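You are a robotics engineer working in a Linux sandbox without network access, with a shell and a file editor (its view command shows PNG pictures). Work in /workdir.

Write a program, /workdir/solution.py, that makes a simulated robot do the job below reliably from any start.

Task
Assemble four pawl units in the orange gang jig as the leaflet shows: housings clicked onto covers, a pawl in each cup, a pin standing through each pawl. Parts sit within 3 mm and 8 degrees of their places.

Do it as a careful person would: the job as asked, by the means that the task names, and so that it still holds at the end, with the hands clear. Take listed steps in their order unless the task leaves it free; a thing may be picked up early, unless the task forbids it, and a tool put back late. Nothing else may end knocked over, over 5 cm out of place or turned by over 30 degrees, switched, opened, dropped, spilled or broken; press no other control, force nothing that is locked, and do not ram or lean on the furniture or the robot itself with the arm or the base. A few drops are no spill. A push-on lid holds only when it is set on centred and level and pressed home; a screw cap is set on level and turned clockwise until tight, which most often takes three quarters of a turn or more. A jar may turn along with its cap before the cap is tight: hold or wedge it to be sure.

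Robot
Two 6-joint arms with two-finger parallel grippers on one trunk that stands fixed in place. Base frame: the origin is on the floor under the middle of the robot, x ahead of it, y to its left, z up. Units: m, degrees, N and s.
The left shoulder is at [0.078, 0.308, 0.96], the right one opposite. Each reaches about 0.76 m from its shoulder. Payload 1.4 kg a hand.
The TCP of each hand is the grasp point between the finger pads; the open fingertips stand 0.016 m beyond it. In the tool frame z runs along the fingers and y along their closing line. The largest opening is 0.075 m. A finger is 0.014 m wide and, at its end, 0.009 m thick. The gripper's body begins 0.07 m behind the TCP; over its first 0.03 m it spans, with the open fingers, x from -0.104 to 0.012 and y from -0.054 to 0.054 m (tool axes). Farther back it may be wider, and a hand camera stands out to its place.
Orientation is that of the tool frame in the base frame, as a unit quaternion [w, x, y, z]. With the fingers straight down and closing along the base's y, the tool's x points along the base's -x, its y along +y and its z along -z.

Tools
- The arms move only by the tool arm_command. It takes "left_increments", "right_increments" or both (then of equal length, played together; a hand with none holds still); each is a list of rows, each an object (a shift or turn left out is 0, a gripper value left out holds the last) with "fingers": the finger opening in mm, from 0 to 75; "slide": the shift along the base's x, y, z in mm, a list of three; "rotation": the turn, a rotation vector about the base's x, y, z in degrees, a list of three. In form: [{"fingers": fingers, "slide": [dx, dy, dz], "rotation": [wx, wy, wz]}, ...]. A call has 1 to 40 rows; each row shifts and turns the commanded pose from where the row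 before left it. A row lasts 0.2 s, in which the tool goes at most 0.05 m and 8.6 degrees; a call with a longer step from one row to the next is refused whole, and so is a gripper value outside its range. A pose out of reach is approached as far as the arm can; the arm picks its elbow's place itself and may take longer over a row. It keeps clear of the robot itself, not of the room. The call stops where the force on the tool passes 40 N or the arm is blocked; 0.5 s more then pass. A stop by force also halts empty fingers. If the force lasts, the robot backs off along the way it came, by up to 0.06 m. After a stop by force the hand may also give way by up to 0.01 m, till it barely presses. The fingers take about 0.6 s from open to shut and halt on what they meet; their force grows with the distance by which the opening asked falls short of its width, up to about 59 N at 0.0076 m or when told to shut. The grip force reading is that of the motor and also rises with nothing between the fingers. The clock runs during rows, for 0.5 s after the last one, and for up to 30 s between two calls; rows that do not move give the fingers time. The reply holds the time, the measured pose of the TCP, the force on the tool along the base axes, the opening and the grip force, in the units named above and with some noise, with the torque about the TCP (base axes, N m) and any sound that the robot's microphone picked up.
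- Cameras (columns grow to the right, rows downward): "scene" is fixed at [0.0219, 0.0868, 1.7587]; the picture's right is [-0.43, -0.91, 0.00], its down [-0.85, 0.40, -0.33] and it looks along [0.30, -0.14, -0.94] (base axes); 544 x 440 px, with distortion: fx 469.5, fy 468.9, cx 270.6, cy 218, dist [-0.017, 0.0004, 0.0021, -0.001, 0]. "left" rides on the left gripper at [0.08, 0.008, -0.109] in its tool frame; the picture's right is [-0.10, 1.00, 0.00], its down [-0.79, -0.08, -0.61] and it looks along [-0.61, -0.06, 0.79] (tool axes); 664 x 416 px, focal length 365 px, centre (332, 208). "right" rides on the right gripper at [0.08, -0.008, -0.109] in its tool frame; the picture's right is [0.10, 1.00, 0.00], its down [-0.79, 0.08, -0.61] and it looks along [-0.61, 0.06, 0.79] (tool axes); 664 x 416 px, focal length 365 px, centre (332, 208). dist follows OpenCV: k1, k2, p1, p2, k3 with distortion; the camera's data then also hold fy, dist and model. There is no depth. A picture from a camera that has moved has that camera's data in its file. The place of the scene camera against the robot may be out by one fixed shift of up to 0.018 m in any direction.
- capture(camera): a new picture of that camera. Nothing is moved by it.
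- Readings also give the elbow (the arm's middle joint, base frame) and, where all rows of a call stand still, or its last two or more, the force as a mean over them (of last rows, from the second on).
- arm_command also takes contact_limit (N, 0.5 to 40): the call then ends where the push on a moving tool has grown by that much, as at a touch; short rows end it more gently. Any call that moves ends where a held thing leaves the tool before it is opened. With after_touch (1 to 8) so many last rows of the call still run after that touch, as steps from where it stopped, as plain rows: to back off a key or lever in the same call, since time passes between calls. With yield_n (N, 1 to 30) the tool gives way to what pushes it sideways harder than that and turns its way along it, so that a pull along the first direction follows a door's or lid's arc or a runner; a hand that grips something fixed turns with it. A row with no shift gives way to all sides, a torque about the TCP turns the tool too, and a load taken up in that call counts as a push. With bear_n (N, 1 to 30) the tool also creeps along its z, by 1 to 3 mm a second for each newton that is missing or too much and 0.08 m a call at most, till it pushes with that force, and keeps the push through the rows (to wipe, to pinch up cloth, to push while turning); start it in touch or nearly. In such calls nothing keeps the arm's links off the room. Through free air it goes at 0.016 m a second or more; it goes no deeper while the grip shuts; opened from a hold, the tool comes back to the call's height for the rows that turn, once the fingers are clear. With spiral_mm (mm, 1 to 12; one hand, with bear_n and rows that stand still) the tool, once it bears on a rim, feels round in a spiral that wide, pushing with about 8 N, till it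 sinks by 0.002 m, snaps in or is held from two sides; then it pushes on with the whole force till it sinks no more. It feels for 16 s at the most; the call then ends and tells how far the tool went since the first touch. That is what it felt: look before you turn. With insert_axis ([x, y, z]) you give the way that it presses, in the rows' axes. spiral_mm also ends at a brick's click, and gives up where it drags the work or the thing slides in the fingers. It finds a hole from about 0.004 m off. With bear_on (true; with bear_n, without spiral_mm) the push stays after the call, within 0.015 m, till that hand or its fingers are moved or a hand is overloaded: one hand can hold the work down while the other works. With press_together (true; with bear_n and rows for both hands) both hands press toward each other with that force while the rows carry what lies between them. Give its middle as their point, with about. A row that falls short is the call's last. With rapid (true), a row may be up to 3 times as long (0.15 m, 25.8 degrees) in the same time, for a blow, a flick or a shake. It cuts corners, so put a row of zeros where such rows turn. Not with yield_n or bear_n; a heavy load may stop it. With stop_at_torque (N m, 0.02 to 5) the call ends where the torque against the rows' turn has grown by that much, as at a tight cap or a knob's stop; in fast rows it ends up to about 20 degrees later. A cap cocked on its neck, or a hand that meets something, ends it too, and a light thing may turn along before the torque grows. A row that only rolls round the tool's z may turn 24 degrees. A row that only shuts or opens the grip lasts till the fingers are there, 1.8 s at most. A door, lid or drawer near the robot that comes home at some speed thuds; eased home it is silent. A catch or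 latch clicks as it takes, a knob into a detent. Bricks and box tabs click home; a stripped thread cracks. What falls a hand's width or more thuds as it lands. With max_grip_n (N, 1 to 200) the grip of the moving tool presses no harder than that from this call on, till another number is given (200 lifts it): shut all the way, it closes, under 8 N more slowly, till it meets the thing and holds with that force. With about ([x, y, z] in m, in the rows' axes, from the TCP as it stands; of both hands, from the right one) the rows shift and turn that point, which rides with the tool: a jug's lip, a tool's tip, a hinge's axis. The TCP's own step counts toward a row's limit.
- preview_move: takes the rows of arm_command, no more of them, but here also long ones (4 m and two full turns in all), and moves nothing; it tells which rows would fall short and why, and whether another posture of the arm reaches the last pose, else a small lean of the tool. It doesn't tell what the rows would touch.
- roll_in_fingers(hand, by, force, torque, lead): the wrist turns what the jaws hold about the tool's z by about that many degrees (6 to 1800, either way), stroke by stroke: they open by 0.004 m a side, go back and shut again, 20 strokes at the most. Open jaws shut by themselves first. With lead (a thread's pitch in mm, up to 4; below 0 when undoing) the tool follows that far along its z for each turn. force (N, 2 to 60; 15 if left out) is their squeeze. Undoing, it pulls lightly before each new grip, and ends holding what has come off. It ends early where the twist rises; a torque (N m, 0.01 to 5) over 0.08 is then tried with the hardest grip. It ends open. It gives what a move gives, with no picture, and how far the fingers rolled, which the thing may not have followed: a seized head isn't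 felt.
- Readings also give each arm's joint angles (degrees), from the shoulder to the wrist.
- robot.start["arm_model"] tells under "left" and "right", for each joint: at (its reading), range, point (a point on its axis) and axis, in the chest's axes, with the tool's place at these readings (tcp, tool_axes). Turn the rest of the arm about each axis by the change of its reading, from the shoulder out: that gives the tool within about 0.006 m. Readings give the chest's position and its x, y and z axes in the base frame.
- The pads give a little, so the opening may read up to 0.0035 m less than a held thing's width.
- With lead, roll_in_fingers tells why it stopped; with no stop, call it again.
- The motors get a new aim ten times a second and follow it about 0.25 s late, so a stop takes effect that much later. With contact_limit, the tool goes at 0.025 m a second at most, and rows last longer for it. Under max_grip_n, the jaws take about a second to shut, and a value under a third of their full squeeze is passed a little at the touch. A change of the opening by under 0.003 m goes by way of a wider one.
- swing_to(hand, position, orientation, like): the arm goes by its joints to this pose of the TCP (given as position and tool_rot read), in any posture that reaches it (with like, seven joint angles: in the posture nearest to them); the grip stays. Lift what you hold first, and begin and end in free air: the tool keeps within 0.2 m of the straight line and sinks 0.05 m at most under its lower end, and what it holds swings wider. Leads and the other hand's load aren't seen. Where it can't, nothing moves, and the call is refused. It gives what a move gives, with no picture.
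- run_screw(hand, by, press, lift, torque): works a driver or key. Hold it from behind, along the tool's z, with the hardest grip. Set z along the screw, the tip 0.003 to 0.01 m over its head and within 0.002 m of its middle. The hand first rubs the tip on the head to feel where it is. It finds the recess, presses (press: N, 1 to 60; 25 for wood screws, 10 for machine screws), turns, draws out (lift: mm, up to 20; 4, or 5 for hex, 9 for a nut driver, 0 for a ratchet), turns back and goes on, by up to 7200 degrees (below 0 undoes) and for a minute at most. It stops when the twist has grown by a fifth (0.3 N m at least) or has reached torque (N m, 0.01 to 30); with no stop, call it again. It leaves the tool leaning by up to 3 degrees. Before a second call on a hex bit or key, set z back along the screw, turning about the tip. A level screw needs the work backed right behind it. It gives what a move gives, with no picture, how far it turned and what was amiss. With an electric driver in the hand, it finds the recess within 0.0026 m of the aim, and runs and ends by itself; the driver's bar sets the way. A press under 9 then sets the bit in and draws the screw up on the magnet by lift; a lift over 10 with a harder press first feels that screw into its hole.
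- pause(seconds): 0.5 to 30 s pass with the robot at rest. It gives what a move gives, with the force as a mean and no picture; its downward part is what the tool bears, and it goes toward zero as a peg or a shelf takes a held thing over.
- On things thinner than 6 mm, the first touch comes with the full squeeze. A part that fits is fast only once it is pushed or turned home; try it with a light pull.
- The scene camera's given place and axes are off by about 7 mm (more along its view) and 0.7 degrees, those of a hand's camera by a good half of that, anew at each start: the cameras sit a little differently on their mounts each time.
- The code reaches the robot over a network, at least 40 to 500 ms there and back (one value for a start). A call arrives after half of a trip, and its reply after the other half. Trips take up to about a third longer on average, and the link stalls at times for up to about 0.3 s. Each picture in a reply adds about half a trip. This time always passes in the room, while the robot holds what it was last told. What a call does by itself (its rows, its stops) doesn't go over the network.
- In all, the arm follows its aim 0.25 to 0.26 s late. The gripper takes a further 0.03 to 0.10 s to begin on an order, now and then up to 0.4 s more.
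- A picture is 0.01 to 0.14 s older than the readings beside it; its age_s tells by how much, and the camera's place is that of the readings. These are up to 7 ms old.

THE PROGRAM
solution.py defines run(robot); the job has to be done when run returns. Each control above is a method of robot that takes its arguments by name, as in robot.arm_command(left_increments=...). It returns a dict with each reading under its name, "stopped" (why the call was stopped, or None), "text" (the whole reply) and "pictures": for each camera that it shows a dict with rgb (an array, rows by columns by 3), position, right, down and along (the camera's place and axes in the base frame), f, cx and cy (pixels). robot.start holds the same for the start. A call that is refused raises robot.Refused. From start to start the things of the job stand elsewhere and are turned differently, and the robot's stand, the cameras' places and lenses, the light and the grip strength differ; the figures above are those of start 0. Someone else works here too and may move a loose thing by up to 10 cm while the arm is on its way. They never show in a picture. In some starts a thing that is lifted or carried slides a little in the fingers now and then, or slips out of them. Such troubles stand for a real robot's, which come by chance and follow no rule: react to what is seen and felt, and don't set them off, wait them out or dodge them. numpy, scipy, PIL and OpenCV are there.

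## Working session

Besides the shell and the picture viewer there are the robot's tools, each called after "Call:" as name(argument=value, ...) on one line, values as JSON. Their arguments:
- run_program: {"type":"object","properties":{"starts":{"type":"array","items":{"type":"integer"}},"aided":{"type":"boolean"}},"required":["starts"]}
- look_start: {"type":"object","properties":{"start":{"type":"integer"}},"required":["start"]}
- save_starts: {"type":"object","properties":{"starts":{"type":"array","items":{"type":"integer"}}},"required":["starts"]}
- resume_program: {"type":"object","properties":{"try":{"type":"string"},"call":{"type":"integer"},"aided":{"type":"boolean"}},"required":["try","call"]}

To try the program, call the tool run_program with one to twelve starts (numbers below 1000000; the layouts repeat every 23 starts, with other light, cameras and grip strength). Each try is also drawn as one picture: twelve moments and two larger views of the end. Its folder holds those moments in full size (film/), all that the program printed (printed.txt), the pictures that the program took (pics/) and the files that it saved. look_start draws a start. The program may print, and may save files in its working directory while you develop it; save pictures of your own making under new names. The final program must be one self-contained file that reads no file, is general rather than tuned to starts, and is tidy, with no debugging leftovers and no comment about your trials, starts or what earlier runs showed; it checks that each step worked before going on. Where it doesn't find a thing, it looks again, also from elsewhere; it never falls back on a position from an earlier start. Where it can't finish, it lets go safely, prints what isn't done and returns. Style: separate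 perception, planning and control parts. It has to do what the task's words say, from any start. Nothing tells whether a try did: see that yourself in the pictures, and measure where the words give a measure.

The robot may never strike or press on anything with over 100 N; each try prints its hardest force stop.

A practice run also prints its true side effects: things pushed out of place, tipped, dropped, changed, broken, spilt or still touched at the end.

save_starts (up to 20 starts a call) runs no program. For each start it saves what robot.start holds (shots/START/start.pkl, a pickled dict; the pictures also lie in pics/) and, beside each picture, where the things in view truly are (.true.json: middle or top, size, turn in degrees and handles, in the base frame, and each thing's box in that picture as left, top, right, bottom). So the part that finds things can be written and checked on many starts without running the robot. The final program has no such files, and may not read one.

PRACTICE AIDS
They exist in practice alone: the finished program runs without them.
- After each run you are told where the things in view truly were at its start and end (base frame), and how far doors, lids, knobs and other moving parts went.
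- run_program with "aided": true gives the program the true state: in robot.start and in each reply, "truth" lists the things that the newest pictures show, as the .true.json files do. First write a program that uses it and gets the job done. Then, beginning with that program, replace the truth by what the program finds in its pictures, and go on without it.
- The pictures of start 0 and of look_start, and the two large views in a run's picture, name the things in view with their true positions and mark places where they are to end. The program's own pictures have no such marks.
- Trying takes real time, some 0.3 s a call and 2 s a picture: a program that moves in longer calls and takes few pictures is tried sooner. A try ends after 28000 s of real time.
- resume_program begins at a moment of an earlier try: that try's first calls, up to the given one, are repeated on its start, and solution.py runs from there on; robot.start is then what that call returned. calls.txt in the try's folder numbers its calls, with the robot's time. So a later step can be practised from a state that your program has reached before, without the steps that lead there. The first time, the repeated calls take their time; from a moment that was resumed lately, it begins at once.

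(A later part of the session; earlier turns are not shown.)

```bash
cd /workdir && cat src/e_scene.py src/f_small.py
```

```text
class Scene:
    """All that is known of the table and of the two hands."""

    def __init__(self, start):
        self.belief, self.bodies, self.views = Belief(), [], []
        self.rigs = {side: Rig(self.belief, start, side) for side in SIDES}

    def all(self, *kinds):
        return [body for body in self.bodies if body.kind in kinds]

    def one(self, kind):
        return next(iter(self.all(kind)), None)

    def standing(self):
        return [body for body in self.bodies if not body.carrier]

    def others(self, view, body):
        """The bodies that may hide this one in a view."""
        if not body.carrier:
            return [other for other in self.standing() if other is not body and other.kind != "leaflet"]
        return [other for other in (view.rig.hand, view.rig.held) if other not in (body, None)]

    def put(self, body, frame, noise, parents=()):
        """Gives a body a new pose, whose error hangs on those of the parents."""
        body.pose = frame
        self.belief.tie(body, noise, parents)
        if body not in self.bodies:
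            self.bodies.append(body)

    def put_on(self, body, support, relative, noise):
        self.put(body, support.pose @ relative, noise, [(support, adjoint(inv(relative)))])

    def put_seen(self, body, frame, view, noise):
        """Enters a body at the height of `frame` on the sight line from a view."""
        to_world = np.kron(np.eye(2), frame[:3, :3])
        ray = frame[:3, 3] - view.pose[:3, 3]
        level = np.diag([1.0, 1, 1, 0, 0, 1])
        level[:3, 2] -= ray / ray[2]
        self.put(body, frame, to_world.T @ noise @ to_world,
                 [(view, to_world.T @ level @ to_world @ adjoint(inv(frame) @ view.pose))])

    def forget(self, body):
        self.bodies.remove(body)
        self.belief.drop(body)

    def bench(self):
        """The near right and far left corner of the bench; a cautious guess while the rack is unknown."""
        rack = self.one("rack")
        return np.add(BENCH, rack.pose[:2, 3]) if rack else np.array([(300, -450), (900, 450)])

    def grab(self, rig, body):
        """Moves a body into the hand that has closed on it."""
        frame = inv(rig.camera()) @ body.pose
        parents = [(node, -adjoint(inv(frame)) @ matrix) for node, matrix in rig.camera_parents()]
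        self.put(body, frame, np.zeros((6, 6)), [(body, np.eye(6)), *parents])
        body.carrier, rig.held, rig.sureness = rig.side, body, 1.0
        self.stir(rig, (0.3, 2, 0.2), (2, 1.5, 2.5))
        in_hand = inv(rig.hand.pose) @ body.pose
        closing, pinch = in_hand[1, :3], np.array(PINCHES[body.kind])
        rows = np.array([np.r_[closing, np.cross(pinch, closing)], np.r_[0, 0, 0, np.cross(UP, closing)]])
        self.belief.measure([body, rig.hand], np.c_[rows, -rows @ adjoint(inv(in_hand))],
                            -np.array([apply(in_hand, pinch)[1], closing[2]]), (0.2, 0.8 * DEG))

    def stir(self, rig, shift, angle):
        """Allows that the held body has moved by so much, in the tool's axes, about where it is pinched."""
        body = rig.held
        lever = adjoint(pose(PINCHES[body.kind], (inv(body.pose) @ rig.hand.pose)[:3, :3]))
        self.belief.loosen(body, lever @ spread(shift, angle) @ lever.T)

    def let_go(self, rig, shift, angle):
        """Leaves the held body where the hand has it, give or take so much."""
        body, rig.held = rig.held, None
        parents = [(node, adjoint(inv(body.pose)) @ matrix) for node, matrix in rig.camera_parents()]
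        self.put(body, rig.camera() @ body.pose, spread(shift, angle), [(body, np.eye(6)), *parents])
        body.carrier = None

    def observe(self, side, picture):
        """Takes a picture in: first the fingers or what they hold, then all that stands in view."""
        rig = self.rigs[side]
        rig.follow(camera_pose(picture) @ inv(rig.mount))
        view = View(picture, rig)
        self.belief.tie(view, spread(0.1, 0.02), rig.camera_parents())
        self.views.append(view)
        if len(self.views) > 16:
            self.belief.drop(self.views.pop(0))
        if rig.held:
            self.track_load(view)
        else:
            self.track(view, [rig.hand])
        view.mask_out([body for body in (rig.hand, rig.held) if body])
        self.track(view, [body for body in self.standing() if worth_tracking(view, body)])
        return view

    def track(self, view, bodies):
        """Fits bodies to a view, leaving out those that the picture doesn't bear out."""
        while bodies:
            fit = Fit(self, [view], bodies)
            view.scores.update({body: (fit.shares[body], fit.lengths[body]) for body in bodies})
            kept = [body for body in bodies if fit.shares[body] > 0.4]
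            if not any(fit.lengths[body] for body in bodies if body not in kept):
                fit.commit()
                return
            bodies = kept

    def track_load(self, view):
        """Fits what the hand holds; where that fits badly, tries whether it has slid or turned in the fingers."""
        rig, body = view.rig, view.rig.held
        fit = Fit(self, [view], [body])
        if fit.shares[body] < max(0.85 * rig.sureness, 0.45):
            start, cov, pinch = body.pose, self.belief.cov.copy(), pose(PINCHES[body.kind])
            closing = (inv(start) @ rig.hand.pose)[:3, 1]
            spins = range(-60, 61, 15) if body.kind == "pawl" else [0]
            trials = [(fit.shares[body] + 0.06, start, cov, fit)]
            for spin, swing in grid(spins, (-16, 0, 16)):
                body.pose, self.belief.cov = start, cov.copy()
                self.stir(rig, (1.5, 0.2, 1.5), (1.5, 7, 1.5))
                body.pose = start @ pinch @ pose(rotation=rot(swing * DEG * closing) @ turn(UP, spin * DEG)) @ inv(pinch)
                self.belief.loosen(body, spread(0, (0, 0, 7 * (body.kind == "pawl"))))
                trial = Fit(self, [view], [body])
                trials.append((trial.shares[body] - abs(swing) / 500, body.pose, self.belief.cov, trial))
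            _, body.pose, self.belief.cov, fit = max(trials, key=lambda trial: trial[0])
        view.scores[body] = fit.shares[body], fit.lengths[body]
        if fit.shares[body] > 0.4:
            fit.commit()
            rig.sureness = fit.shares[body]

    def adopt(self, views, guesses, least_share, least_length):
        """Enters the best of some guesses (kind, pose, noise) at one new body, if the views bear it out."""
        def tried(kind, frame, noise):
            body = Body(kind, frame)
            self.put_seen(body, frame, views[-1], noise)
            return body, Fit(self, views, [body])

        merits = []
        for guess in guesses:
            body, fit = tried(*guess)
            good = fit.shares[body] > least_share and fit.lengths[body] > least_length
            merits.append(good * fit.shares[body] * fit.lengths[body] ** 0.25)
            self.forget(body)
        if max(merits, default=0) == 0:
            return None
        body, fit = tried(*guesses[np.argmax(merits)])
        fit.commit()
        views[-1].scores[body] = fit.shares[body], fit.lengths[body]
        return body


def worth_tracking(view, body):
    middle = apply(inv(view.pose), body.middle)
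    reach = 260 if body.shape.radius < 20 else 520
    return body.kind != "leaflet" and 20 < middle[2] and np.linalg.norm(middle) < reach + body.shape.radius \
        and view.inside(view.pixels(middle), -body.shape.radius * view.focal / middle[2])


def outline_field(views, material, height, cell):
    """The directions in which a material begins, on a level plane, and the plane's points."""
    xs, ys = np.arange(130, 860, cell), np.arange(-680, 680, cell)
    points = np.stack([*np.meshgrid(xs, ys, indexing="ij"), np.full((len(xs), len(ys)), height)], -1)
    total, count = 0, 0
    for view in views:
        pixels = view.project(points)
        seen = view.shows(pixels) & (np.linalg.norm(points - view.pose[:3, 3], axis=-1) < 640)
        level = sample(view.material(material), pixels)
        slope = np.stack([ndimage.gaussian_filter(level, 1.2, order=order) for order in ((1, 0), (0, 1))], -1)
        total = total + slope / (np.linalg.norm(slope, axis=-1, keepdims=True) + 0.04) * seen[..., None]
        count = count + seen
    return (total / np.maximum(count, 1)[..., None]).astype(np.float32), points


def find_outlines(views, kind, material, height, cell, yaws, least):
    """Yields places where the pictures show a shape's outline, best first, each as its likeliest poses."""
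    field, points = outline_field(views, material, height, cell)
    shape = shape_of(kind)
    rim = shape.rim & (shape.cues == material) & (np.abs(shape.points[:, 2] - height) < 7)
    half = int(np.linalg.norm(shape.points[rim, :2], axis=1).max() / cell) + 2
    padded, scores = np.pad(field, ((half, half), (half, half), (0, 0))), []
    for rotation in turn(UP, yaws * DEG):
        stencil = np.zeros((2 * half + 1, 2 * half + 1, 2), np.float32)
        cells = np.round(shape.points[rim] @ rotation[:2].T / cell).astype(int) + half
        np.add.at(stencil, tuple(cells.T), -shape.first[rim] @ rotation[:2].T * shape.length[rim, None])
        scores.append(cv2.matchTemplate(padded, stencil, cv2.TM_CCORR) / shape.length[rim].sum())
    scores = np.array(scores)
    for _ in range(6):
        if scores.max() < least:
            return
        place = np.unravel_index(scores.argmax(), scores.shape)[1:]
        near = np.linalg.norm(points - points[place], axis=-1) < 45
        local, frames = scores[:, near], []
        for _ in range(2):
            k, cell_index = np.unravel_index(local.argmax(), local.shape)
            frames.append(flat_pose(*points[near][cell_index, :2], 0, yaws[k]))
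            local[np.abs((yaws - yaws[k] + 180) % 360 - 180) < 25] = -1
        scores[:, near] = -1
        yield frames


def is_taken(scene, point, margin):
    """Whether a point on the table lies near the middle of a known shell, or under a fixture."""
    return any(np.linalg.norm((body.middle - point)[:2]) < 45 for body in scene.all("cover", "housing")
               if not body.carrier) or \
        any(body.shape.distance(apply(inv(body.pose), point)) < margin
            for body in scene.all("jig", "strip", "rack", "leaflet"))


def discover(scene, view):
    """Looks in one view for the fixtures, covers and housings that are still unknown."""
    def on_table(shift, angle):
        return spread((shift, shift, 0.2), (0.15, 0.15, angle))

    if not scene.one("jig"):
        for frames in find_outlines([view], "jig", "orange", PLATE, 6, np.arange(-45, 45, 5), 0.4):
            guesses = [("jig", frames[0] @ flat_pose(0, 0, 0, yaw), on_table(6, 3)) for yaw in (0, 90, 180, 270)]
            if scene.adopt([view], guesses, 0.6, 900):
                break
    if not (scene.one("strip") and scene.one("rack")):
        for frames in find_outlines([view], "strip", "blue", 7, 3, np.arange(-90, 90, 4), 0.55):
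            if not is_taken(scene, frames[0][:3, 3], 30):
                scene.adopt([view], [(kind, frames[0], on_table(4, 3)) for kind in ("strip", "rack")
                                     if not scene.one(kind)], 0.6, 200)
    if len(scene.all("cover", "housing")) < 2 * len(STATIONS):
        for like, height, least in (("cover", 17, 0.55), ("housing", 9, 0.3)):
            for frames in find_outlines([view], like, "white", height, 2.5, np.arange(-180, 180, 10), least):
                if not is_taken(scene, frames[0][:3, 3], 15):
                    scene.adopt([view], [(kind, frame, on_table(4, 6))
                                         for kind in ("cover", "housing") for frame in frames], 0.65, 130)


def discover_leaflet(scene, views):
    for frames in find_outlines(views, "leaflet", "white", 1, 5, np.arange(-30, 31, 3), 0.35):
        if frames[0][0, 3] > 450:
            scene.put(Body("leaflet", frames[0]), frames[0], spread(5, 2))
            return


def dark_spots(scene, views, centre, reach):
    """Points around `centre` that look dark in every view that shows them, darkest first."""
    points = np.stack(np.meshgrid(*(centre[k] + np.arange(-reach, reach, 2.0) for k in (0, 1)),
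                                  (4, 8, 12, 16, 20), indexing="ij"), -1)
    points = points.reshape(len(points), -1, 3)
    votes, count = 0, 0
    for view in views:
        pixels = view.project(points)
        seen = view.shows(pixels)
        votes = votes + seen * np.log(sample(cv2.GaussianBlur(view.material("grey"), (0, 0), 5), pixels) + 0.05)
        count = count + seen
    darkness = np.exp(votes / np.maximum(count, 1)) * (count >= 2)
    points, darkness = points[darkness > 0.45], darkness[darkness > 0.45]
    for body in scene.standing():
        local = apply(inv(body.pose), points)
        if body.kind in ("strip", "rack"):
            darkness[np.hypot(local[:, 0] - BOLT[0], np.abs(local[:, 1]) - BOLT[1]) < 5] = 0
        else:
            darkness[body.shape.distance(local) < (12 if body.kind == "cover" else 5)] = 0
    while darkness.any():
        spot = points[darkness.argmax()]
        darkness[np.linalg.norm(points - spot, axis=1) < 9] = 0
        yield spot


def tangent_planes(view, spot):
    """Outward normals of the planes through the camera that touch the dark blob at a spot."""
    centre, radius = view.project(spot), 14 * view.focal / apply(inv(view.pose), spot)[2]
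    rows, columns = np.indices(view.clear.shape)
    near = np.hypot(columns - centre[0], rows - centre[1]) < radius
    labels = ndimage.label(near & view.clear & (view.material("grey") > 0.5))[0]
    label = view.shows(centre) and labels[int(centre[1]), int(centre[0])]
    if not label:
        return np.zeros((0, 3))
    blob, directions = np.argwhere(labels == label)[:, ::-1], circle(0, 0, 1)
    touches = blob[(blob @ directions.T).argmax(0)] + 0.5 * directions
    normals = np.c_[directions, -((touches - view.centre) * directions).sum(1) / view.focal]
    return unit(normals[view.shows(touches + 2 * directions)]) @ view.pose[:3, :3].T


@functools.cache
def all_rotations():
    heights = np.linspace(1, -1, 330)
    leans = turn(UP, 2.39996 * np.arange(330)) @ turn(LEFT, np.arccos(heights))
    return (leans[:, None] @ turn(UP, np.arange(0, 360, 10) * DEG)).reshape(-1, 3, 3)


def pawl_poses(views, spot, count=7):
    """The distinct poses of a pawl whose silhouettes best fill the dark blobs at a spot."""
    planes = [tangent_planes(view, spot) for view in views]
    if sum(len(normals) > 10 for normals in planes) < 2:
        return []
    normals = np.vstack(planes)
    levels = np.concatenate([own @ (view.pose[:3, 3] - spot) for own, view in zip(planes, views)])
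    rotations, corners = all_rotations(), shape_of("pawl").corners
    corners = corners[ConvexHull(corners).vertices]
    gaps = levels - functools.reduce(np.maximum, (rotations @ corner @ normals.T for corner in corners))
    rows, weights = np.c_[normals, np.ones(len(normals))], np.ones_like(gaps)
    for _ in range(3):
        normal_matrix = (weights @ (rows[:, :, None] * rows[:, None]).reshape(-1, 16)).reshape(-1, 4, 4)
        shifts = np.linalg.solve(normal_matrix + np.diag([0.01, 0.01, 0.01, 5]), ((weights * gaps) @ rows)[..., None])
        weights = 1 / (1 + (gaps - shifts[..., 0] @ rows.T) ** 2 / 0.5)
    merit, frames = weights.mean(1), []
    while len(frames) < count and merit.max() > 0.55:
        best = merit.argmax()
        frames.append(pose(spot + shifts[best, :3, 0], rotations[best]))
        merit[(rotations * rotations[best]).sum((1, 2)) > 1 + 2 * np.cos(30 * DEG)] = 0
    return frames


def discover_pawls(scene, views, centre, reach):
    """Enters the unknown pawls that some close views show around a point."""
    found = []
    for spot in itertools.islice(dark_spots(scene, views, centre, reach), 14):
        if len(scene.all("pawl")) >= len(STATIONS) or any(np.linalg.norm(p.middle - spot) < 11 for p in found):
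            continue
        rough = scene.adopt(views, [("pawl", frame, spread(1, 7)) for frame in pawl_poses(views, spot)], 0.45, 100)
        if rough:
            scene.forget(rough)
            pawl = scene.adopt(views, [("pawl", rough.pose @ flat_pose(0, 0, 0, spin), spread(0.8, 7))
                                       for spin in (0, 120, 240)], 0.7, 100)
            if pawl and any(np.linalg.norm(p.middle - pawl.middle) < 6 for p in scene.all("pawl") if p is not pawl):
                scene.forget(pawl)
            elif pawl:
                settle_flat(scene, pawl)
                found.append(pawl)
    return found


def settle_flat(scene, body):
    """Takes a body that looks nearly level to be level, and one that is nearly on the table to be on it."""
    if tilt_of(body.pose) < 9:
        up = body.pose[2, :3]
        scene.belief.measure([body], np.eye(6)[3:5], np.cross(UP, up)[:2], np.full(2, DEG))
        if abs(body.pose[2, 3]) < 2:
            scene.belief.measure([body], np.r_[up, 0, 0, 0][None], -body.pose[2:3, 3], [0.15])
```

```bash
cd /workdir && cat src/g_plan.py
```

```text
# ============================================================================
# Planning
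# ============================================================================

FINGERTIP = 17.6
# The hand behind its fingers as rounded boxes (low corner, high corner, radius): palm, wrist, camera.
BULK = (((-104, -54, -100), (12, 54, -60), 3), ((-75, -25, -235), (-15, 25, -100), 30),
        ((20, -10, -122), (87, 10, -118), 26))
ROBOT_STAND = (190, 145)
DOWNWARD = np.diag([-1.0, 1, -1])

Grasps = collections.namedtuple("Grasps", "poses widths costs")
Move = collections.namedtuple("Move", "side grasp width goal index")


def hand_rotations(yaws, tilts):
    """Tool axes with level pads; a positive tilt points the fingers away from the camera."""
    return turn(UP, np.multiply(yaws, DEG)) @ turn(LEFT, np.multiply(tilts, -DEG)) @ DOWNWARD


def finger_distance(points, width):
    """Distance of points in the tool's axes from the fingers."""
    levels, *sections = np.transpose(FINGER)
    x, y, z = np.moveaxis(points, -1, 0)
    back, front, _, outer = (np.interp(z, levels, section) for section in sections)
    y = np.abs(y) - width / 2
    gaps = np.array([np.maximum(0.77 * (back - x), x - front), np.maximum(-y, y - outer),
                     np.maximum(z - FINGERTIP, levels[0] - z)])
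    return np.linalg.norm(np.maximum(gaps, 0), axis=0)


def hand_distance(points, width):
    boxes = [np.linalg.norm(points - np.clip(points, low, high), axis=-1) - radius for low, high, radius in BULK]
    return np.min([finger_distance(points, width), *boxes], axis=0)


def hand_corners(width):
    """The hand's outermost points, each with a radius."""
    sections = (*FINGER[1:], (FINGERTIP, *FINGER[-1][1:]))
    fingers = [grid((back, front), np.outer((-1, 1), (width / 2, width / 2 + outer)).ravel(), [z], [0])
               for z, back, front, _, outer in sections]
    table = np.vstack(fingers + [grid(*zip(low, high), [radius]) for low, high, radius in BULK])
    return table[:, :3], table[:, 3]


class Obstacles:
    """The bench, the wall on its right, the robot's own stand and the bodies that stand on the bench."""

    def __init__(self, scene, ignore=()):
        self.bodies = [body for body in scene.standing() if body not in ignore]
        self.margins = [10 * (body.kind == "leaflet") for body in self.bodies]
        self.unseen_leaflet, self.wall = not scene.one("leaflet"), scene.bench()[0, 1] + 25

    def distance(self, points):
        """Distance of points from the nearest body or the stand."""
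        nearest = np.linalg.norm(np.maximum(points[..., ::2] - ROBOT_STAND, 0), axis=-1)
        for body, margin in zip(self.bodies, self.margins):
            nearest = np.minimum(nearest, body.shape.distance(apply(inv(body.pose), points)) - margin)
        return nearest

    def clearance(self, tools, width, load=None):
        """How far the hand stays from everything at each pose, with the points of a load if given."""
        corners, radii = hand_corners(width)
        if load is not None:
            corners, radii = np.r_[corners, load], np.r_[radii, np.zeros(len(load))]
        corners = apply(tools, corners)
        distances = np.min([self.distance(corners), corners[..., 2], corners[..., 1] - self.wall], axis=0)
        if self.unseen_leaflet:
            distances = np.minimum(distances, np.maximum(550 - corners[..., 0], corners[..., 2] - 290))
        nearest = (distances - radii).min(1)
        for body, margin in zip(self.bodies, self.margins):
            close = (body.shape.distance(apply(inv(body.pose), corners)) - radii).min(1) < 45
            if close.any():
                points = apply(inv(tools[close]) @ body.pose, body.shape.skin).astype(np.float32)
                nearest[close] = np.minimum(nearest[close], hand_distance(points, width).min(1) - margin)
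        return nearest


def grasp_family(kind, width, line, yaws, tilts, depths, shifts, purchase):
    """Grasps that pinch a part along a line of contact, as rows (pose, width, cost).

    For each way of holding the hand and each depth of the fingertips beyond the line's middle, it
    keeps the sideways shift that covers the most of the line without touching the rest of the part.
    """
    line, skin = np.linspace(*line, 15), shape_of(kind).skin
    for yaw, tilt, depth in grid(yaws, tilts, depths):
        rotation = hand_rotations(yaw, tilt)
        poses = pose(line[7], rotation) @ pose(grid(shifts, [0], [depth - FINGERTIP]))
        points = apply(inv(poses), skin[np.linalg.norm(skin - line[7], axis=1) < width / 2 + 40])
        free = np.min([finger_distance(points, width + more).min(1) for more in (1.2, 6, 12)], axis=0) > 0.5
        x, _, z = np.moveaxis(apply(inv(poses), line), -1, 0)
        inset = np.min([FINGERTIP - z, FINGER[-1][2] - x, x - FINGER[-1][1]], axis=0)
        covered = free * ramp(inset, 0, 2).mean(1) * np.linalg.norm(line[-1] - line[0])
        best = np.argmax(covered - 0.01 * np.abs(shifts))
        if covered[best] > 0.35 * purchase:
            yield poses[best], width, 3 * max(0, 1 - covered[best] / purchase)


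@functools.cache
def grasps_of(kind):
    around, tilts, shifts = np.arange(0, 360, 15), np.arange(-32, 49, 8), np.arange(-8, 8.1, 1)
    if kind == "cover":
        rows = [*grasp_family(kind, 2 * BODY_RADIUS, ((0, 0, 12), (1, 0, 18)), (0, 180), tilts, (5, 7), shifts, 5.5),
                *((frame, width, cost + 3) for frame, width, cost in grasp_family(
                    kind, 69.7, ((5.8, 0, 12), (5.8, 0, 17)), (90, 270), tilts, (7,), shifts, 4))]
    elif kind == "housing":
        rows = grasp_family(kind, 22.44, ((0, 0, 18), (0, 0, 34)), around, tilts, (6, 9), shifts, 13)
    elif kind == "pawl":
        rows = grasp_family(kind, 7.6, ((0, 0, 3.4), (0, 0, 9.5)), around, np.arange(-120, 121, 10),
                            (-0.5, 1, 2.5), shifts, 3)
    else:
        rows = grasp_family(kind, 4.92, ((0, 0, PIN_LENGTH - 2), (0, 0, PIN_LENGTH)), around, tilts, (5,), shifts, 2)
    return Grasps(*map(np.array, zip(*rows)))


def approach_width(width):
    return min(75, width + (8 if width < 10 else 16))


def release_width(width):
    return min(75, width + (4 if width < 10 else 9))


def reach_costs(rig, tools):
    """What it costs to work at tool poses; infinite where the arm cannot, or cannot lift from there."""
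    costs = np.full(tools.shape[:-2], np.inf)
    upright = (tools[..., 2, 2] < -0.6) & (rig.outward * tools[..., 1, 3] > -200)
    slack = np.minimum(*(rig.chain.slack(rig.rough_postures(raised(tools[upright], lift))) for lift in (0, 60)))
    lean = np.arccos(np.clip(-tools[upright][:, 2, 2], -1, 1)) / DEG
    costs[upright] = np.where(slack > 2.5, (lean / 28) ** 2 + (np.maximum(11 - slack, 0) / 5) ** 2, np.inf)
    return costs


class Router:
    """Finds the cheapest way to bring a part to one of some goals, at once or by way of a set-down."""

    SET_DOWN = 4.0

    def __init__(self, scene, part, goals, goal_costs, stages, shunned):
        self.rigs, self.obstacles = scene.rigs, Obstacles(scene, [part])
        self.grasps = grasps_of(part.kind)
        self.count, self.goal_costs = len(self.grasps.poses), np.reshape(goal_costs, (-1, 1))
        self.places = np.concatenate([[part.pose], goals, stages])
        self.goals, self.stages = slice(1, 1 + len(goals)), slice(1 + len(goals), None)
        self.costs = np.full((len(self.places), len(SIDES) * self.count), np.inf)
        self.checked = np.zeros((len(self.places), self.count), bool)
        self.own = np.tile(self.grasps.costs, len(SIDES))
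        self._estimate(slice(0, self.goals.stop))
        for side, tool in shunned:
            turned = np.linalg.norm(rotvec(inv(tool) @ part.pose @ self.grasps.poses), axis=1) / DEG
            self.costs[0].reshape(len(SIDES), -1)[SIDES.index(side), turned < 12] += 2

    def _estimate(self, rows):
        tools = self.places[rows, None] @ self.grasps.poses
        self.costs[rows] = np.hstack([reach_costs(self.rigs[side], tools) for side in SIDES])

    def _check(self, place, ranking):
        """Adds the cost of tight clearance to the likeliest grasps at a place that are still unchecked."""
        ranking = np.where(self.checked[place], np.inf, ranking.reshape(len(SIDES), -1).min(0))
        batch = np.argsort(ranking)[:12]
        for width in set(self.grasps.widths[batch]):
            chosen = batch[np.isfinite(ranking[batch]) & (self.grasps.widths[batch] == width)]
            if len(chosen):
                tools = self.places[place] @ self.grasps.poses[chosen]
                opened = approach_width(width) if place == 0 else release_width(width)
                room = np.min([self.obstacles.clearance(raised(tools, lift), opening) for lift, opening
                               in ((0, width), (0, opened), (8, opened), (22, opened))], axis=0)
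                self.costs[place].reshape(len(SIDES), -1)[:, chosen] += \
                    np.where(room > 0.3, 3 * np.exp(-np.maximum(room, 0) / 1.5), np.inf)
                self.checked[place, chosen] = True

    def _legs(self, staged):
        """The cheapest route by the present estimates: its cost, and its legs as (from, to, option)."""
        picking, placing = self.costs[0] + self.own, self.costs[self.goals] + self.goal_costs
        goal, option = np.unravel_index(np.argmin(picking + placing), placing.shape)
        best = picking[option] + placing[goal, option], [(0, 1 + goal, option)]
        if staged:
            there, onward = picking + self.costs[self.stages], self.costs[self.stages] + self.own + placing.min(0)
            distances = np.linalg.norm(self.places[self.stages, None, :3, 3] - self.places[:2, :3, 3], axis=2)
            totals = there.min(1) + np.minimum(onward.min(1), 50 + distances[:, 1] / 20) + distances.sum(1) / 400
            stage = np.argmin(totals)
            if totals[stage] + self.SET_DOWN < best[0]:
                place, option = self.stages.start + stage, onward[stage].argmin()
                legs = [(0, place, there[stage].argmin()), (place, 1 + placing[:, option].argmin(), option)]
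                best = totals[stage] + self.SET_DOWN, legs[:1 + (onward[stage].min() < 50)]
        return best

    def _search(self, staged):
        for _ in range(400):
            cost, legs = self._legs(staged)
            unchecked = [(place, start, end) for start, end, option in legs for place in (start, end)
                         if not self.checked[place, option % self.count]]
            if not np.isfinite(cost) or not unchecked:
                return cost, legs
            place, start, end = unchecked[0]
            self._check(place, self.costs[start] + self.costs[end] + self.own)
        return np.inf, []

    def first_move(self):
        """The route's first move, with the number of the goal that it ends on, if any; None if there is no way."""
        cost, legs = self._search(False)
        if cost > self.SET_DOWN + 2 and len(self.places) > self.stages.start:
            self._estimate(self.stages)
            cost, legs = self._search(True)
        if not np.isfinite(cost):
            return None
        self.cost, self.legs = cost, legs
        _, end, option = legs[0]
        side, grasp = divmod(option, self.count)
        return Move(SIDES[side], self.grasps.poses[grasp], self.grasps.widths[grasp], self.places[end],
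                    end - 1 if end < self.goals.stop else None)


def free_spots(scene, part, count):
    """Bare places on the bench, spread evenly."""
    (near, right), (_, left) = scene.bench()
    spots = grid(np.arange(near + 65, 620, 12), np.arange(right + 150, left - 150, 12), [9])
    room = Obstacles(scene, [part]).distance(spots) - part.shape.radius
    merit, chosen = np.where(room > 6, np.minimum(room, 45), 0), []
    while merit.any() and len(chosen) < count:
        chosen.append(spots[np.argmax(merit - spots[:, 0] / 30 - 1e3 * (merit == 0))] * (1, 1, 0))
        merit[np.linalg.norm(spots[:, :2] - chosen[-1][:2], axis=1) < 55] = 0
    return np.reshape(chosen, (-1, 3))


def resting_poses(part, spots, rotations):
    """The part turned in each way, with its middle over each spot and its lowest point just off the table."""
    frames = pose(rotation=rotations)
    middles = apply(frames, part.shape.middle[None])[:, 0]
    middles[:, 2] = apply(frames, part.shape.corners)[..., 2].min(1) - 0.5
    return pose(spots[:, None] - middles, rotations).reshape(-1, 4, 4)


def plan_move(scene, part, goals, goal_costs, shunned=()):
    """The next move toward a goal. A tipped part is first stood up on the bare table."""
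    spots, yaws = free_spots(scene, part, 14), turn(UP, np.arange(0, 360, 30) * DEG)
    if tilt_of(part.pose) < 12:
        router = Router(scene, part, goals, goal_costs, resting_poses(part, spots, yaws), shunned)
        return router.first_move()
    up = part.pose[2, :3]
    leans = np.array([0, 12, 24, 34])
    leans = leans[leans < tilt_of(part.pose)]
    rotations = (yaws[:, None] @ turn(unit(np.cross(up, UP)), leans * DEG)).reshape(-1, 3, 3)
    spots = spots[np.argsort(np.linalg.norm(spots - part.middle, axis=1) + spots[:, 0])[:5]]
    stages = resting_poses(part, spots, yaws @ part.pose[:3, :3])[:None if tilt_of(part.pose) > 75 else 0]
    costs = np.tile((leans / 20) ** 2, len(spots) * len(yaws))
    move = Router(scene, part, resting_poses(part, spots, rotations), costs, stages, shunned).first_move()
    return move and move._replace(index=None)


def tool_for(rig, place):
    """The tool pose at which the hand has its load at a place, or at each of many."""
    return place @ inv(rig.held.pose) @ rig.hand.pose


def plan_release(scene, rig, places, costs):
    """The number of the cheapest place at which the hand can leave its load as it lies; None if there is none."""
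    tools, obstacles = tool_for(rig, places), Obstacles(scene)
    costs = costs + reach_costs(rig, tools)
    for index in np.argsort(costs)[:min(60, np.isfinite(costs).sum())]:
        if obstacles.clearance(raised(tools[index], (0, 8, 22)), release_width(rig.width)).min() > 0:
            return index
    return None


def plan_transit(scene, rig, goal):
    """Tool poses by way of which the hand gets to a goal, lifting as little as is safe; None if there are none."""
    obstacles, start = Obstacles(scene), rig.tool()
    load = apply(inv(rig.hand.pose) @ rig.held.pose, thinned(rig.held.shape.skin, 8)) if rig.held else None
    ends = obstacles.clearance(np.array([start, goal]), rig.width, load)
    shares = np.linspace(0, 1, 13)[:, None]

    def is_clear(tools):
        postures = rig.rough_postures(np.array(tools))
        if rig.chain.slack(postures[1:]).min() < 1:
            return False
        for k, (first, second) in enumerate(zip(postures, postures[1:])):
            path = rig.rough_tools(first + shares * (second - first))
            needed = np.minimum(12, np.minimum(*(end - 1 + 0.15 * np.linalg.norm(path[:, :3, 3] - tool[:3, 3], axis=1)
                                                 for end, tool in zip(ends, (start, goal)))))
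            if (obstacles.clearance(path, rig.width, load) < needed).any():
                return False
        return True

    for detour in ([], [pose((330, 180 * rig.outward, 240), DOWNWARD)]):
        for height in (0, 60, 85, 110, 140, 180):
            lifted = [raised(tool, height - tool[2, 3]) if height > tool[2, 3] + 3 else None for tool in (start, goal)]
            tools = [tool for tool in (lifted[0], *detour, lifted[1], goal) if tool is not None]
            if is_clear([start, *tools]):
                return tools
    return None


def parking_pose(scene, rig):
    """A high pose on the arm's own side."""
    return pose((270, np.clip(450 * rig.outward, *(scene.bench()[:, 1] + (125, -100))), 240), DOWNWARD)


def plan_view(scene, rig, target, distance, yaw=0, tilt=0, avoid=()):
    """The cost and the tool pose of a view of a point, as near as may be to a wanted yaw and tilt.

    The point shows just above the fingertips. Directions near those in `avoid` cost more.
    """
    options = grid(np.arange(-150, 151, 15), np.arange(-30, 41, 10), distance * np.array([1, 1.15, 1.35, 1.7]))
    rotations = hand_rotations(options[:, 0], options[:, 1])
    camera = inv(rig.hand.pose)
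    sight = rotations @ camera[:3, :3] @ unit((0, -0.29, 1))
    tools = pose(target - options[:, 2:] * sight - rotations @ camera[:3, 3], rotations)
    slack = rig.chain.slack(rig.rough_postures(tools))
    costs = ((options[:, 0] - yaw) / 40) ** 2 + ((options[:, 1] - tilt) / 20) ** 2 \
        + 6 * (options[:, 2] / distance - 1) + (np.maximum(10 - slack, 0) / 5) ** 2
    for direction in avoid:
        costs += 6 * ramp(sight @ direction, np.cos(28 * DEG), 1)
    costs[slack < 3] = np.inf
    obstacles = Obstacles(scene)
    for batch in np.array_split(np.argsort(costs)[:np.isfinite(costs).sum()], 30):
        if len(batch):
            rays = target - np.linspace(25, 120, 20)[:, None] * sight[batch, None]
            good = (obstacles.clearance(tools[batch], rig.width) > 14) & (obstacles.distance(rays).min(1) > 4)
            if good.any():
                return costs[batch[good][0]], tools[batch[good][0]]
    return np.inf, None
```

```bash
cd /workdir && cat src/h_arm.py src/i_job.py src/j_hands.py src/k_job.py; cat dev/hooks.py; cat dev/x4.py; cat res.sh mk.sh; ls dev
```

```text
# ============================================================================
# Control
# ============================================================================

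class Trouble(Exception):
    """A step did not work out; the job goes on from what is seen next."""


class Lag:
    """How far each joint rests behind its command: a bias, a share of its load, and its friction."""

    def __init__(self):
        self.terms = np.tile([0, 0, 0.25 * DEG], (6, 1))
        self.cov = np.tile(np.diag([0.4, 0.1, 0.15]) ** 2 * DEG ** 2, (6, 1, 1))

    def predict(self, causes):
        return (self.terms * causes).sum(1)

    def doubt(self, degrees):
        self.cov[:, 0, 0] += (degrees * DEG) ** 2

    def learn(self, causes, lags):
        leverage = np.einsum("jab,jb->ja", self.cov, causes)
        gains = leverage / ((leverage * causes).sum(1, keepdims=True) + (0.1 * DEG) ** 2) * np.abs(causes[:, 2:])
        self.terms += gains * np.clip(lags - self.predict(causes), -DEG, DEG)[:, None]
        self.cov -= gains[:, :, None] * leverage[:, None]
        self.cov[:, 2, 2] += (0.02 * DEG) ** 2


class Arm:
    """Moves one hand to true poses, making up for the soft joints."""

    def __init__(self, robot, scene, side):
        self.robot, self.scene, self.side, self.rig = robot, scene, side, scene.rigs[side]
        self.aim, self.lag = tool_pose(robot.start, side), Lag()
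        self.parked, self.snaps = False, 0

    def command(self, rows, **options):
        reply = self.robot.arm_command(**{self.side + "_increments": rows}, **options)
        self.rig.follow(tool_pose(reply, self.side))
        self.rig.open_to(1000 * reply[self.side + "_width"])
        self.snaps += "snap" in reply["text"]
        if reply["stopped"]:
            self.aim = tool_pose(reply, self.side)
            self.lag.doubt(0.5)
            raise Trouble("the arm was stopped: %s" % reply["stopped"])
        return reply

    def look(self):
        return self.scene.observe(self.side, self.robot.capture(camera=self.side)["pictures"][self.side])

    def fingers(self, width, **options):
        return self.command([{"fingers": float(width)}], **options)

    def path(self, end, straight, pace):
        """Postures from here to `end` that start and stop gently, at most `pace` millimetres apart."""
        chain, start = self.rig.chain, self.rig.joints
        first, last = chain.forward(start), chain.forward(end)
        for count in itertools.count(3):
            shares = np.sin(np.linspace(0, np.pi / 2, count + 1))[:, None] ** 2
            postures = start + shares * (end - start)
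            if straight:
                turns = Rotation.from_rotvec(shares * rotvec(inv(first) @ last)).as_matrix()
                line = chain.inverse(pose(first[:3, 3] + shares * (last - first)[:3, 3], first[:3, :3] @ turns))
                postures += np.nan_to_num(line - line[0] - shares * (line[-1] - line[0]))
            tools = chain.forward(postures)
            steps = inv(tools[:-1]) @ tools[1:]
            if np.linalg.norm(steps[:, :3, 3], axis=1).max() < pace \
                    and np.linalg.norm(rotvec(steps), axis=1).max() < min(7.2, pace / 3) * DEG:
                return postures[1:]

    def move(self, tool, straight=True, pace=15, fingers=None, touching=False):
        """Goes to a pose. A move that may end `touching` something tells nothing of the joints' lag."""
        chain, start, end = self.rig.chain, self.rig.joints, self.rig.posture(tool)
        if not chain.slack(end) > 0.5:
            raise Trouble("a pose is out of reach")
        directions = np.sign(end - start) * (np.abs(end - start) > 0.04 * DEG)
        rows, self.parked = [], False
        for posture in self.path(end, straight, pace):
            causes = np.c_[np.ones(6), chain.loads(posture), directions]
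            commanded = posture + self.lag.predict(causes)
            rows += self.rows_to(chain.forward(commanded))
        if fingers is not None:
            rows[0]["fingers"] = float(fingers)
        for first in range(0, len(rows), 39):
            reply = self.command(rows[first:first + 39] + [{}])
        self.lag.doubt(0.02 + 0.004 * np.linalg.norm(end - start) / DEG)
        if not touching:
            self.lag.learn(causes, commanded - self.rig.joints)
        return reply

    def rows_to(self, aim):
        """Rows that take the commanded pose to a new one, in the robot's own smallest steps."""
        slide, rotation = (aim - self.aim)[:3, 3], rotvec(aim @ inv(self.aim)) / DEG
        count = int(max(np.linalg.norm(slide) / 49, np.linalg.norm(rotation) / 8.5)) + 1
        slide, rotation = np.round(slide / count, 1), np.round(rotation / count, 2)
        self.aim = pose(self.aim[:3, 3] + count * slide, rot(count * rotation * DEG) @ self.aim[:3, :3])
        return [{"slide": slide.tolist(), "rotation": rotation.tolist()} for _ in range(count)]

    def shift(self, offset, rows=1):
        """Shifts the commanded pose as it stands, so that each joint keeps its lag."""
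        self.command([row for _ in range(rows) for row in self.rows_to(pose(offset / rows) @ self.aim)])

    def creep(self, tool, point, across, along):
        """Nudges a point of the tool to within `across` and `along` the vertical of where a pose has it.

        It sinks only while it is nearly on line. Returns whether it got there, unhindered.
        """
        first_lag = (self.aim - self.rig.tool())[:3, 3]
        for _ in range(40):
            miss = apply(tool, point) - apply(self.rig.tool(), point)
            off = np.linalg.norm(miss[:2])
            if off < across and abs(miss[2]) < along:
                return True
            if np.linalg.norm((self.aim - self.rig.tool())[:3, 3] - first_lag) > 8:
                break
            sinking = miss[2] < 0 and off > across + 0.5
            step = np.r_[unit(miss[:2]) * np.clip(0.5 * off, 0.5, 1) * (off > 0.7 * across),
                         np.sign(miss[2]) * np.clip(0.5 * abs(miss[2]), 0.5, 1.2) * (abs(miss[2]) > along and not sinking)]
            self.shift(step)
        return False

    def travel(self, tool, fingers=None):
        """Goes to a pose over and around whatever is in the way."""
        tools = plan_transit(self.scene, self.rig, tool)
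        if tools is None:
            raise Trouble("no clear way was found")
        for waypoint in tools:
            far = np.linalg.norm((waypoint - self.rig.tool())[:2, 3]) > 10 or apart(waypoint, self.rig.tool())[1] > 5
            self.move(waypoint, not far, 42 if far else 25, fingers if waypoint is tool else None)

    def park(self):
        if not self.parked:
            self.travel(parking_pose(self.scene, self.rig))
            self.parked = True


class Lookout:
    """Takes the cameras to where they are needed, and finds things."""

    def __init__(self, robot):
        self.scene = Scene(robot.start)
        self.arms = {side: Arm(robot, self.scene, side) for side in SIDES}

    def use(self, side):
        """An arm, once the other one is out of its way."""
        for other in self.arms.values():
            if other.side != side:
                other.park()
        return self.arms[side]

    def view(self, target, distance, side=None, **wishes):
        """A picture of a point, by whichever arm can take it best; None if neither can."""
        plans = {name: plan_view(self.scene, self.scene.rigs[name], target, distance, **wishes)
                 for name in ([side] if side else SIDES)}
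        side = min(plans, key=lambda name: plans[name][0] + 2 * self.arms[name].parked
                   - self.scene.rigs[name].outward * target[1] / 100)
        if plans[side][1] is None:
            return None
        arm = self.use(side)
        arm.travel(plans[side][1], fingers=75)
        return arm.look()

    def close_views(self, target, distance, count, side=None):
        """Pictures of a point from several directions."""
        views = []
        for yaw, tilt in ((0, -10), (50, 10), (-50, 10), (0, 25), (100, 0), (-100, 0))[:count]:
            seen_along = [unit(target - view.pose[:3, 3]) for view in views]
            views += filter(None, [self.view(target, distance, side, yaw=yaw, tilt=tilt, avoid=seen_along)])
        return views

    def missing(self):
        """The kinds of large things that are not all known."""
        wanted = {"jig": 1, "strip": 1, "rack": 1, "cover": len(STATIONS), "housing": len(STATIONS)}
        return [kind for kind, count in wanted.items() if len(self.scene.all(kind)) < count]

    def sweep(self, places, distance, yaw=0, thorough=False):
        """Looks at places (x, y to the arm's own side) with each arm, till nothing is missing."""
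        for side, sign in zip(SIDES, (1, -1)):
            for x, y in places:
                if thorough or self.missing():
                    view = self.view(np.array([x, sign * y, 0]), distance, side, yaw=sign * yaw)
                    if view:
                        discover(self.scene, view)

    def survey(self):
        scene = self.scene
        for arm in self.arms.values():
            discover(scene, arm.look())
        self.sweep(((340, 380), (340, 60), (480, 120), (500, 380), (660, 330), (660, 60)), 340, thorough=True)
        discover_leaflet(scene, scene.views)
        for yaw in (-40, 40):
            self.sweep(grid((300, 450, 600, 740), (0, 220, 440)), 280, yaw)

    def find_pawls(self):
        strip, views = self.scene.one("strip"), []
        for y in (-40, 40):
            views += self.close_views(apply(strip.pose, (-5, y, 10)), 185, 3)
        discover_pawls(self.scene, views, strip.middle, 130)

    def find_pins(self):
        rack = self.scene.one("rack")
        for y in SLOTS:
            self.scene.put_on(Body("pin", None), rack, flat_pose(0, y, 8), spread(0.3, (2, 2, 0)))
        self.close_views(rack.middle, 185, 2)


class Handler:
    """Picks parts up and sets them down, steering by the hand's camera."""

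    HOVER = {"cover": 45, "housing": 45, "pawl": 32, "pin": 32}
    GRIP = {"cover": 25, "housing": 30, "pawl": 20, "pin": 20}

    def __init__(self, lookout):
        self.lookout, self.scene = lookout, lookout.scene

    def steer(self, arm, wanted, point, across, along):
        """Brings a point of the tool to where `wanted`, the tool's pose by the newest picture, has it."""
        for _ in range(4):
            miss = apply(arm.rig.tool(), point) - apply(wanted(), point)
            if np.linalg.norm(miss[:2]) < across and abs(miss[2]) < along:
                return True
            free = arm.creep(wanted(), point, 0.8 * across, 0.8 * along)
            self.watch(arm)
            if not free:
                break
        return False

    def watch(self, arm):
        """Takes a picture, in which what the hand holds must still show."""
        rig = arm.rig
        if rig.held:
            self.scene.stir(rig, (0.1, 0.03, 0.1), (0.1, 0.4, 0.1))
        view = arm.look()
        if rig.held and view.scores[rig.held][0] < 0.4:
            raise Trouble("the %s is no longer seen in the hand" % rig.held.kind)
        return view

    def pick(self, part, move):
        arm, small = self.lookout.use(move.side), part.shape.radius < 20

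        def grasp(lift=0):
            return raised(part.pose @ move.grasp, lift)

        arm.travel(grasp(self.HOVER[part.kind]), approach_width(move.width))
        if arm.look().scores.get(part, (0, 0))[0] < 0.45:
            raise Trouble("a %s is not where it was" % part.kind)
        for lift in (8 if small else 16, 1):
            arm.move(grasp(lift), pace=7)
            arm.look()
        self.steer(arm, grasp, np.zeros(3), *((1.3, 1.0) if small else (1.8, 1.6)))
        arm.fingers(0, max_grip_n=self.GRIP[part.kind])
        if abs(arm.rig.width - move.width) > 3.5:
            raise Trouble("the fingers closed to %.1f mm on a %s" % (arm.rig.width, part.kind))
        self.scene.grab(arm.rig, part)
        arm.rig.unsettle(0.3)
        arm.move(raised(arm.rig.tool(), self.HOVER[part.kind]), pace=8)
        self.watch(arm)
        return arm

    def lower(self, arm, place, entry, across):
        """Lines the load up at the height `entry` over its place, and brings it down."""
        rig, part = arm.rig, arm.rig.held

        def over(height):
            return tool_for(rig, raised(place(), height))

        arm.travel(over(entry + 24))
        self.watch(arm)
        arm.move(over(entry + 1), pace=7)
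        self.watch(arm)
        foot = (inv(rig.hand.pose) @ part.pose)[:3, 3]
        self.steer(arm, lambda: over(entry), foot, across, 1.3)
        if part.shape.radius < 20:
            arm.creep(over(0), foot, across, 0.7)
        else:
            arm.move(over(-1.5), pace=4, touching=True)
        rig.unsettle(0.5)
        self.scene.stir(rig, 0.3, 0.7)
        self.watch(arm)

    def press(self, arm):
        """Bears down on the load, harder each time, till it snaps home."""
        rest, snaps = arm.aim, arm.snaps
        for depth in (13, 12, 15, 15):
            if arm.snaps == snaps:
                arm.shift(-depth * UP, 6)
        arm.shift((rest - arm.aim)[:3, 3], 4)

    def release(self, arm, shift, angle):
        """Opens the hand, and draws it up and away."""
        rig, part = arm.rig, arm.rig.held
        self.scene.let_go(rig, shift, angle)
        arm.fingers(release_width(rig.width + 1))
        rig.unsettle(0.3)
        arm.move(raised(rig.tool(), self.HOVER[part.kind]), pace=8)


class Job:
    """Builds the units in the leaflet's order: all covers, all housings, all pawls, all pins."""

    ORDER = ("cover", "housing", "pawl", "pin")
    # How high over its seat each part is lined up, and how exactly.
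    ENTRIES = {"cover": (24, 1.2), "housing": (17, 1.0), "pawl": (8.5, 0.7), "pin": (14, 0.8)}

    def __init__(self, robot):
        self.lookout = Lookout(robot)
        self.scene, self.handler = self.lookout.scene, Handler(self.lookout)
        self.units = [{} for _ in STATIONS]
        self.shunned = collections.defaultdict(list)

    def seat(self, kind, station):
        if kind in ("cover", "housing"):
            return self.scene.one("jig").pose @ flat_pose(*STATIONS[station], SEATS[kind])
        return self.units[station]["housing"].pose @ flat_pose(*CUP, SEATS[kind])

    def open_stations(self, kind):
        step = self.ORDER.index(kind)
        return [station for station, unit in enumerate(self.units) if len(unit) == step]

    def loose(self, kind):
        return [part for part in self.scene.all(kind) if not any(unit.get(kind) is part for unit in self.units)]

    def goals(self, kind):
        """The ways to leave a part at an open station: (station, pose from the seat), pose and cost of each."""
        ways = [(np.eye(4), 0)]
        if kind == "pawl":
            ways = [(pose(drop * UP), (drop / 3) ** 2) for drop in (1, 2, 3, 4)]
        elif kind == "pin":
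            ways = [(flat_pose(0, 0, 0, yaw), 0) for yaw in range(0, 360, 30)]
        rows = [((station, way), self.seat(kind, station) @ way, cost)
                for station in self.open_stations(kind) for way, cost in ways]
        labels, places, costs = zip(*rows)
        return labels, np.array(places), np.array(costs, float)

    def fetch(self, kind):
        """Picks up a loose part; returns the arm and the move that was planned."""
        _, places, costs = self.goals(kind)
        jig = self.scene.one("jig")
        for part in sorted(self.loose(kind), key=lambda part: (len(self.shunned[part]), tilt_of(part.pose) > 12,
                                                               np.linalg.norm(part.middle - jig.middle))):
            move = plan_move(self.scene, part, places, costs, self.shunned[part])
            if move:
                return self.handler.pick(part, move), move
        raise Trouble("no %s can be picked up" % kind)

    def set_down(self, arm, wanted):
        part = arm.rig.held
        self.handler.lower(arm, lambda: wanted, 6, 2)
        self.handler.release(arm, 1, 4)
        arm.look()

    def deliver(self, arm, move):
        part, kind = arm.rig.held, arm.rig.held.kind
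        labels, places, costs = self.goals(kind)
        index = plan_release(self.scene, arm.rig, places, costs) if move.index is not None else None
        if index is None:
            return self.set_down(arm, move.goal)
        (station, way), (entry, across), snaps = labels[index], self.ENTRIES[kind], arm.snaps
        self.handler.lower(arm, lambda: self.seat(kind, station) @ way, entry - way[2, 3], across)
        if kind == "housing" and arm.snaps == snaps:
            self.handler.press(arm)
        self.handler.release(arm, (0.6, 0.6, 1.5), 2)
        arm.look()
        self.units[station][kind] = part
        if kind == "housing":
            self.scene.forget(self.units[station]["cover"])

    def run(self):
        self.lookout.survey()
        for kind in self.ORDER:
            if kind == "pawl":
                self.lookout.find_pawls()
            if kind == "pin":
                self.lookout.find_pins()
            for _ in range(12):
                if self.open_stations(kind):
                    self.deliver(*self.fetch(kind))


def run(robot):
    Job(robot).run()
SAVE=True
def tru(name,near):
    c=[t for t in _N['truth'] or [] if name in t['name']]
    if c:
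        t=min(c,key=lambda t:np.linalg.norm(np.array(t['centre'])*1000-(0,0,740)-near)); log('   TRUE',t['name'],np.array(t['centre'])*1000-(0,0,740),t['yaw'],t['tilt'],np.array(t['foot_top_z'])*1000-740)
def hook(cls,name,after,before=None):
    f=getattr(cls,name)
    def g(*a,**k):
        b=before(*a,**k) if before else None
        r=f(*a,**k); after(b,r,*a,**k); return r
    setattr(cls,name,g)
hook(Arm,'creep',lambda b,r,s,tool,pt,*a:log('creep',r,'n',_N['calls']-b[0],'from',b[1],'to',apply(s.rig.tool(),pt)-apply(tool,pt)),lambda s,tool,pt,*a:(_N['calls'],apply(s.rig.tool(),pt)-apply(tool,pt)))
hook(Handler,'pick',lambda b,arm,s,part,mv:log('PICKED',part.kind,'w',arm.rig.width,'inhand',to_twist(inv(mv.grasp)@inv(part.pose)@arm.rig.hand.pose)*[1,1,1,57.3,57.3,57.3]),
     lambda s,part,mv:log('PICK',part.kind,part.middle,'tilt',round(float(tilt_of(part.pose))),mv.side,mv.index,'w',mv.width,'goal',mv.goal[:3,3],'lean',round(180-float(tilt_of(part.pose@mv.grasp))),round(180-float(tilt_of(mv.goal@mv.grasp)))))
def _low(b,r,s,arm,place,*a):
    x=inv(place())@arm.rig.camera()@arm.rig.held.pose; log('DOWN',x[:3,3],'yaw',round(yaw_of(x),1),'tilt',round(float(tilt_of(x)),1))
hook(Handler,'lower',_low)
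def _del(part,r,s,arm,mv):
    for st,u in enumerate(s.units):
        if u.get(part.kind) is part:
            x=inv(s.seat(part.kind,st))@part.pose; log('SEATED',part.kind,st,x[:3,3],'yaw',round(yaw_of(x),1),'tilt',round(float(tilt_of(x)),1))
    tru(part.kind,part.middle); dump(s,f'ck{_N["calls"]}.pkl')
hook(Job,'deliver',_del,lambda s,arm,mv:arm.rig.held)
def run(robot):
    J=Job(Spy(robot))
    try: J.run()
    except Exception: traceback.print_exc()
    show(J.scene); dump(J,'state.pkl')
#!/bin/bash
# res.sh RUN CALL [extra]: build a solution that resumes from a checkpoint
r=$(ls -d /workdir/runs/$1*|head -1)
cat > /workdir/tmp/res.py <<F
def run(robot):
    Spy(robot); J=load('$r/ck$2.pkl'); _N['calls']=$2; Lookout.survey=lambda s:0
    try: J.run()
    except Exception: traceback.print_exc()
    show(J.scene)
F
/workdir/mk.sh /workdir/tmp/res.py $3
#!/bin/bash
# mk.sh [experiment]: build solution.py; with an experiment file, add the development wrapper
cd /workdir; cat src/*.py > solution.py
if [ -n "$1" ]; then cat dev/draw.py dev/wrap.py dev/hooks.py "$@" >> solution.py; fi
python3 -m py_compile solution.py && wc -l solution.py
ba.py
base0.py
base1.py
common.py
data1.pkl
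data2.pkl
draw.py
e1.py
e2.py
e3.py
e4.py
fake.py
hooks.py
kin.py
lib.py
models.py
mont.py
par_cover.json
par_hand.json
par_housing.json
par_jig.json
par_pawl.json
par_pin.json
par_rack.json
par_strip.json
wrap.py
x1.py
x2.py
x3.py
x4.py
x5.py
x6.py
```

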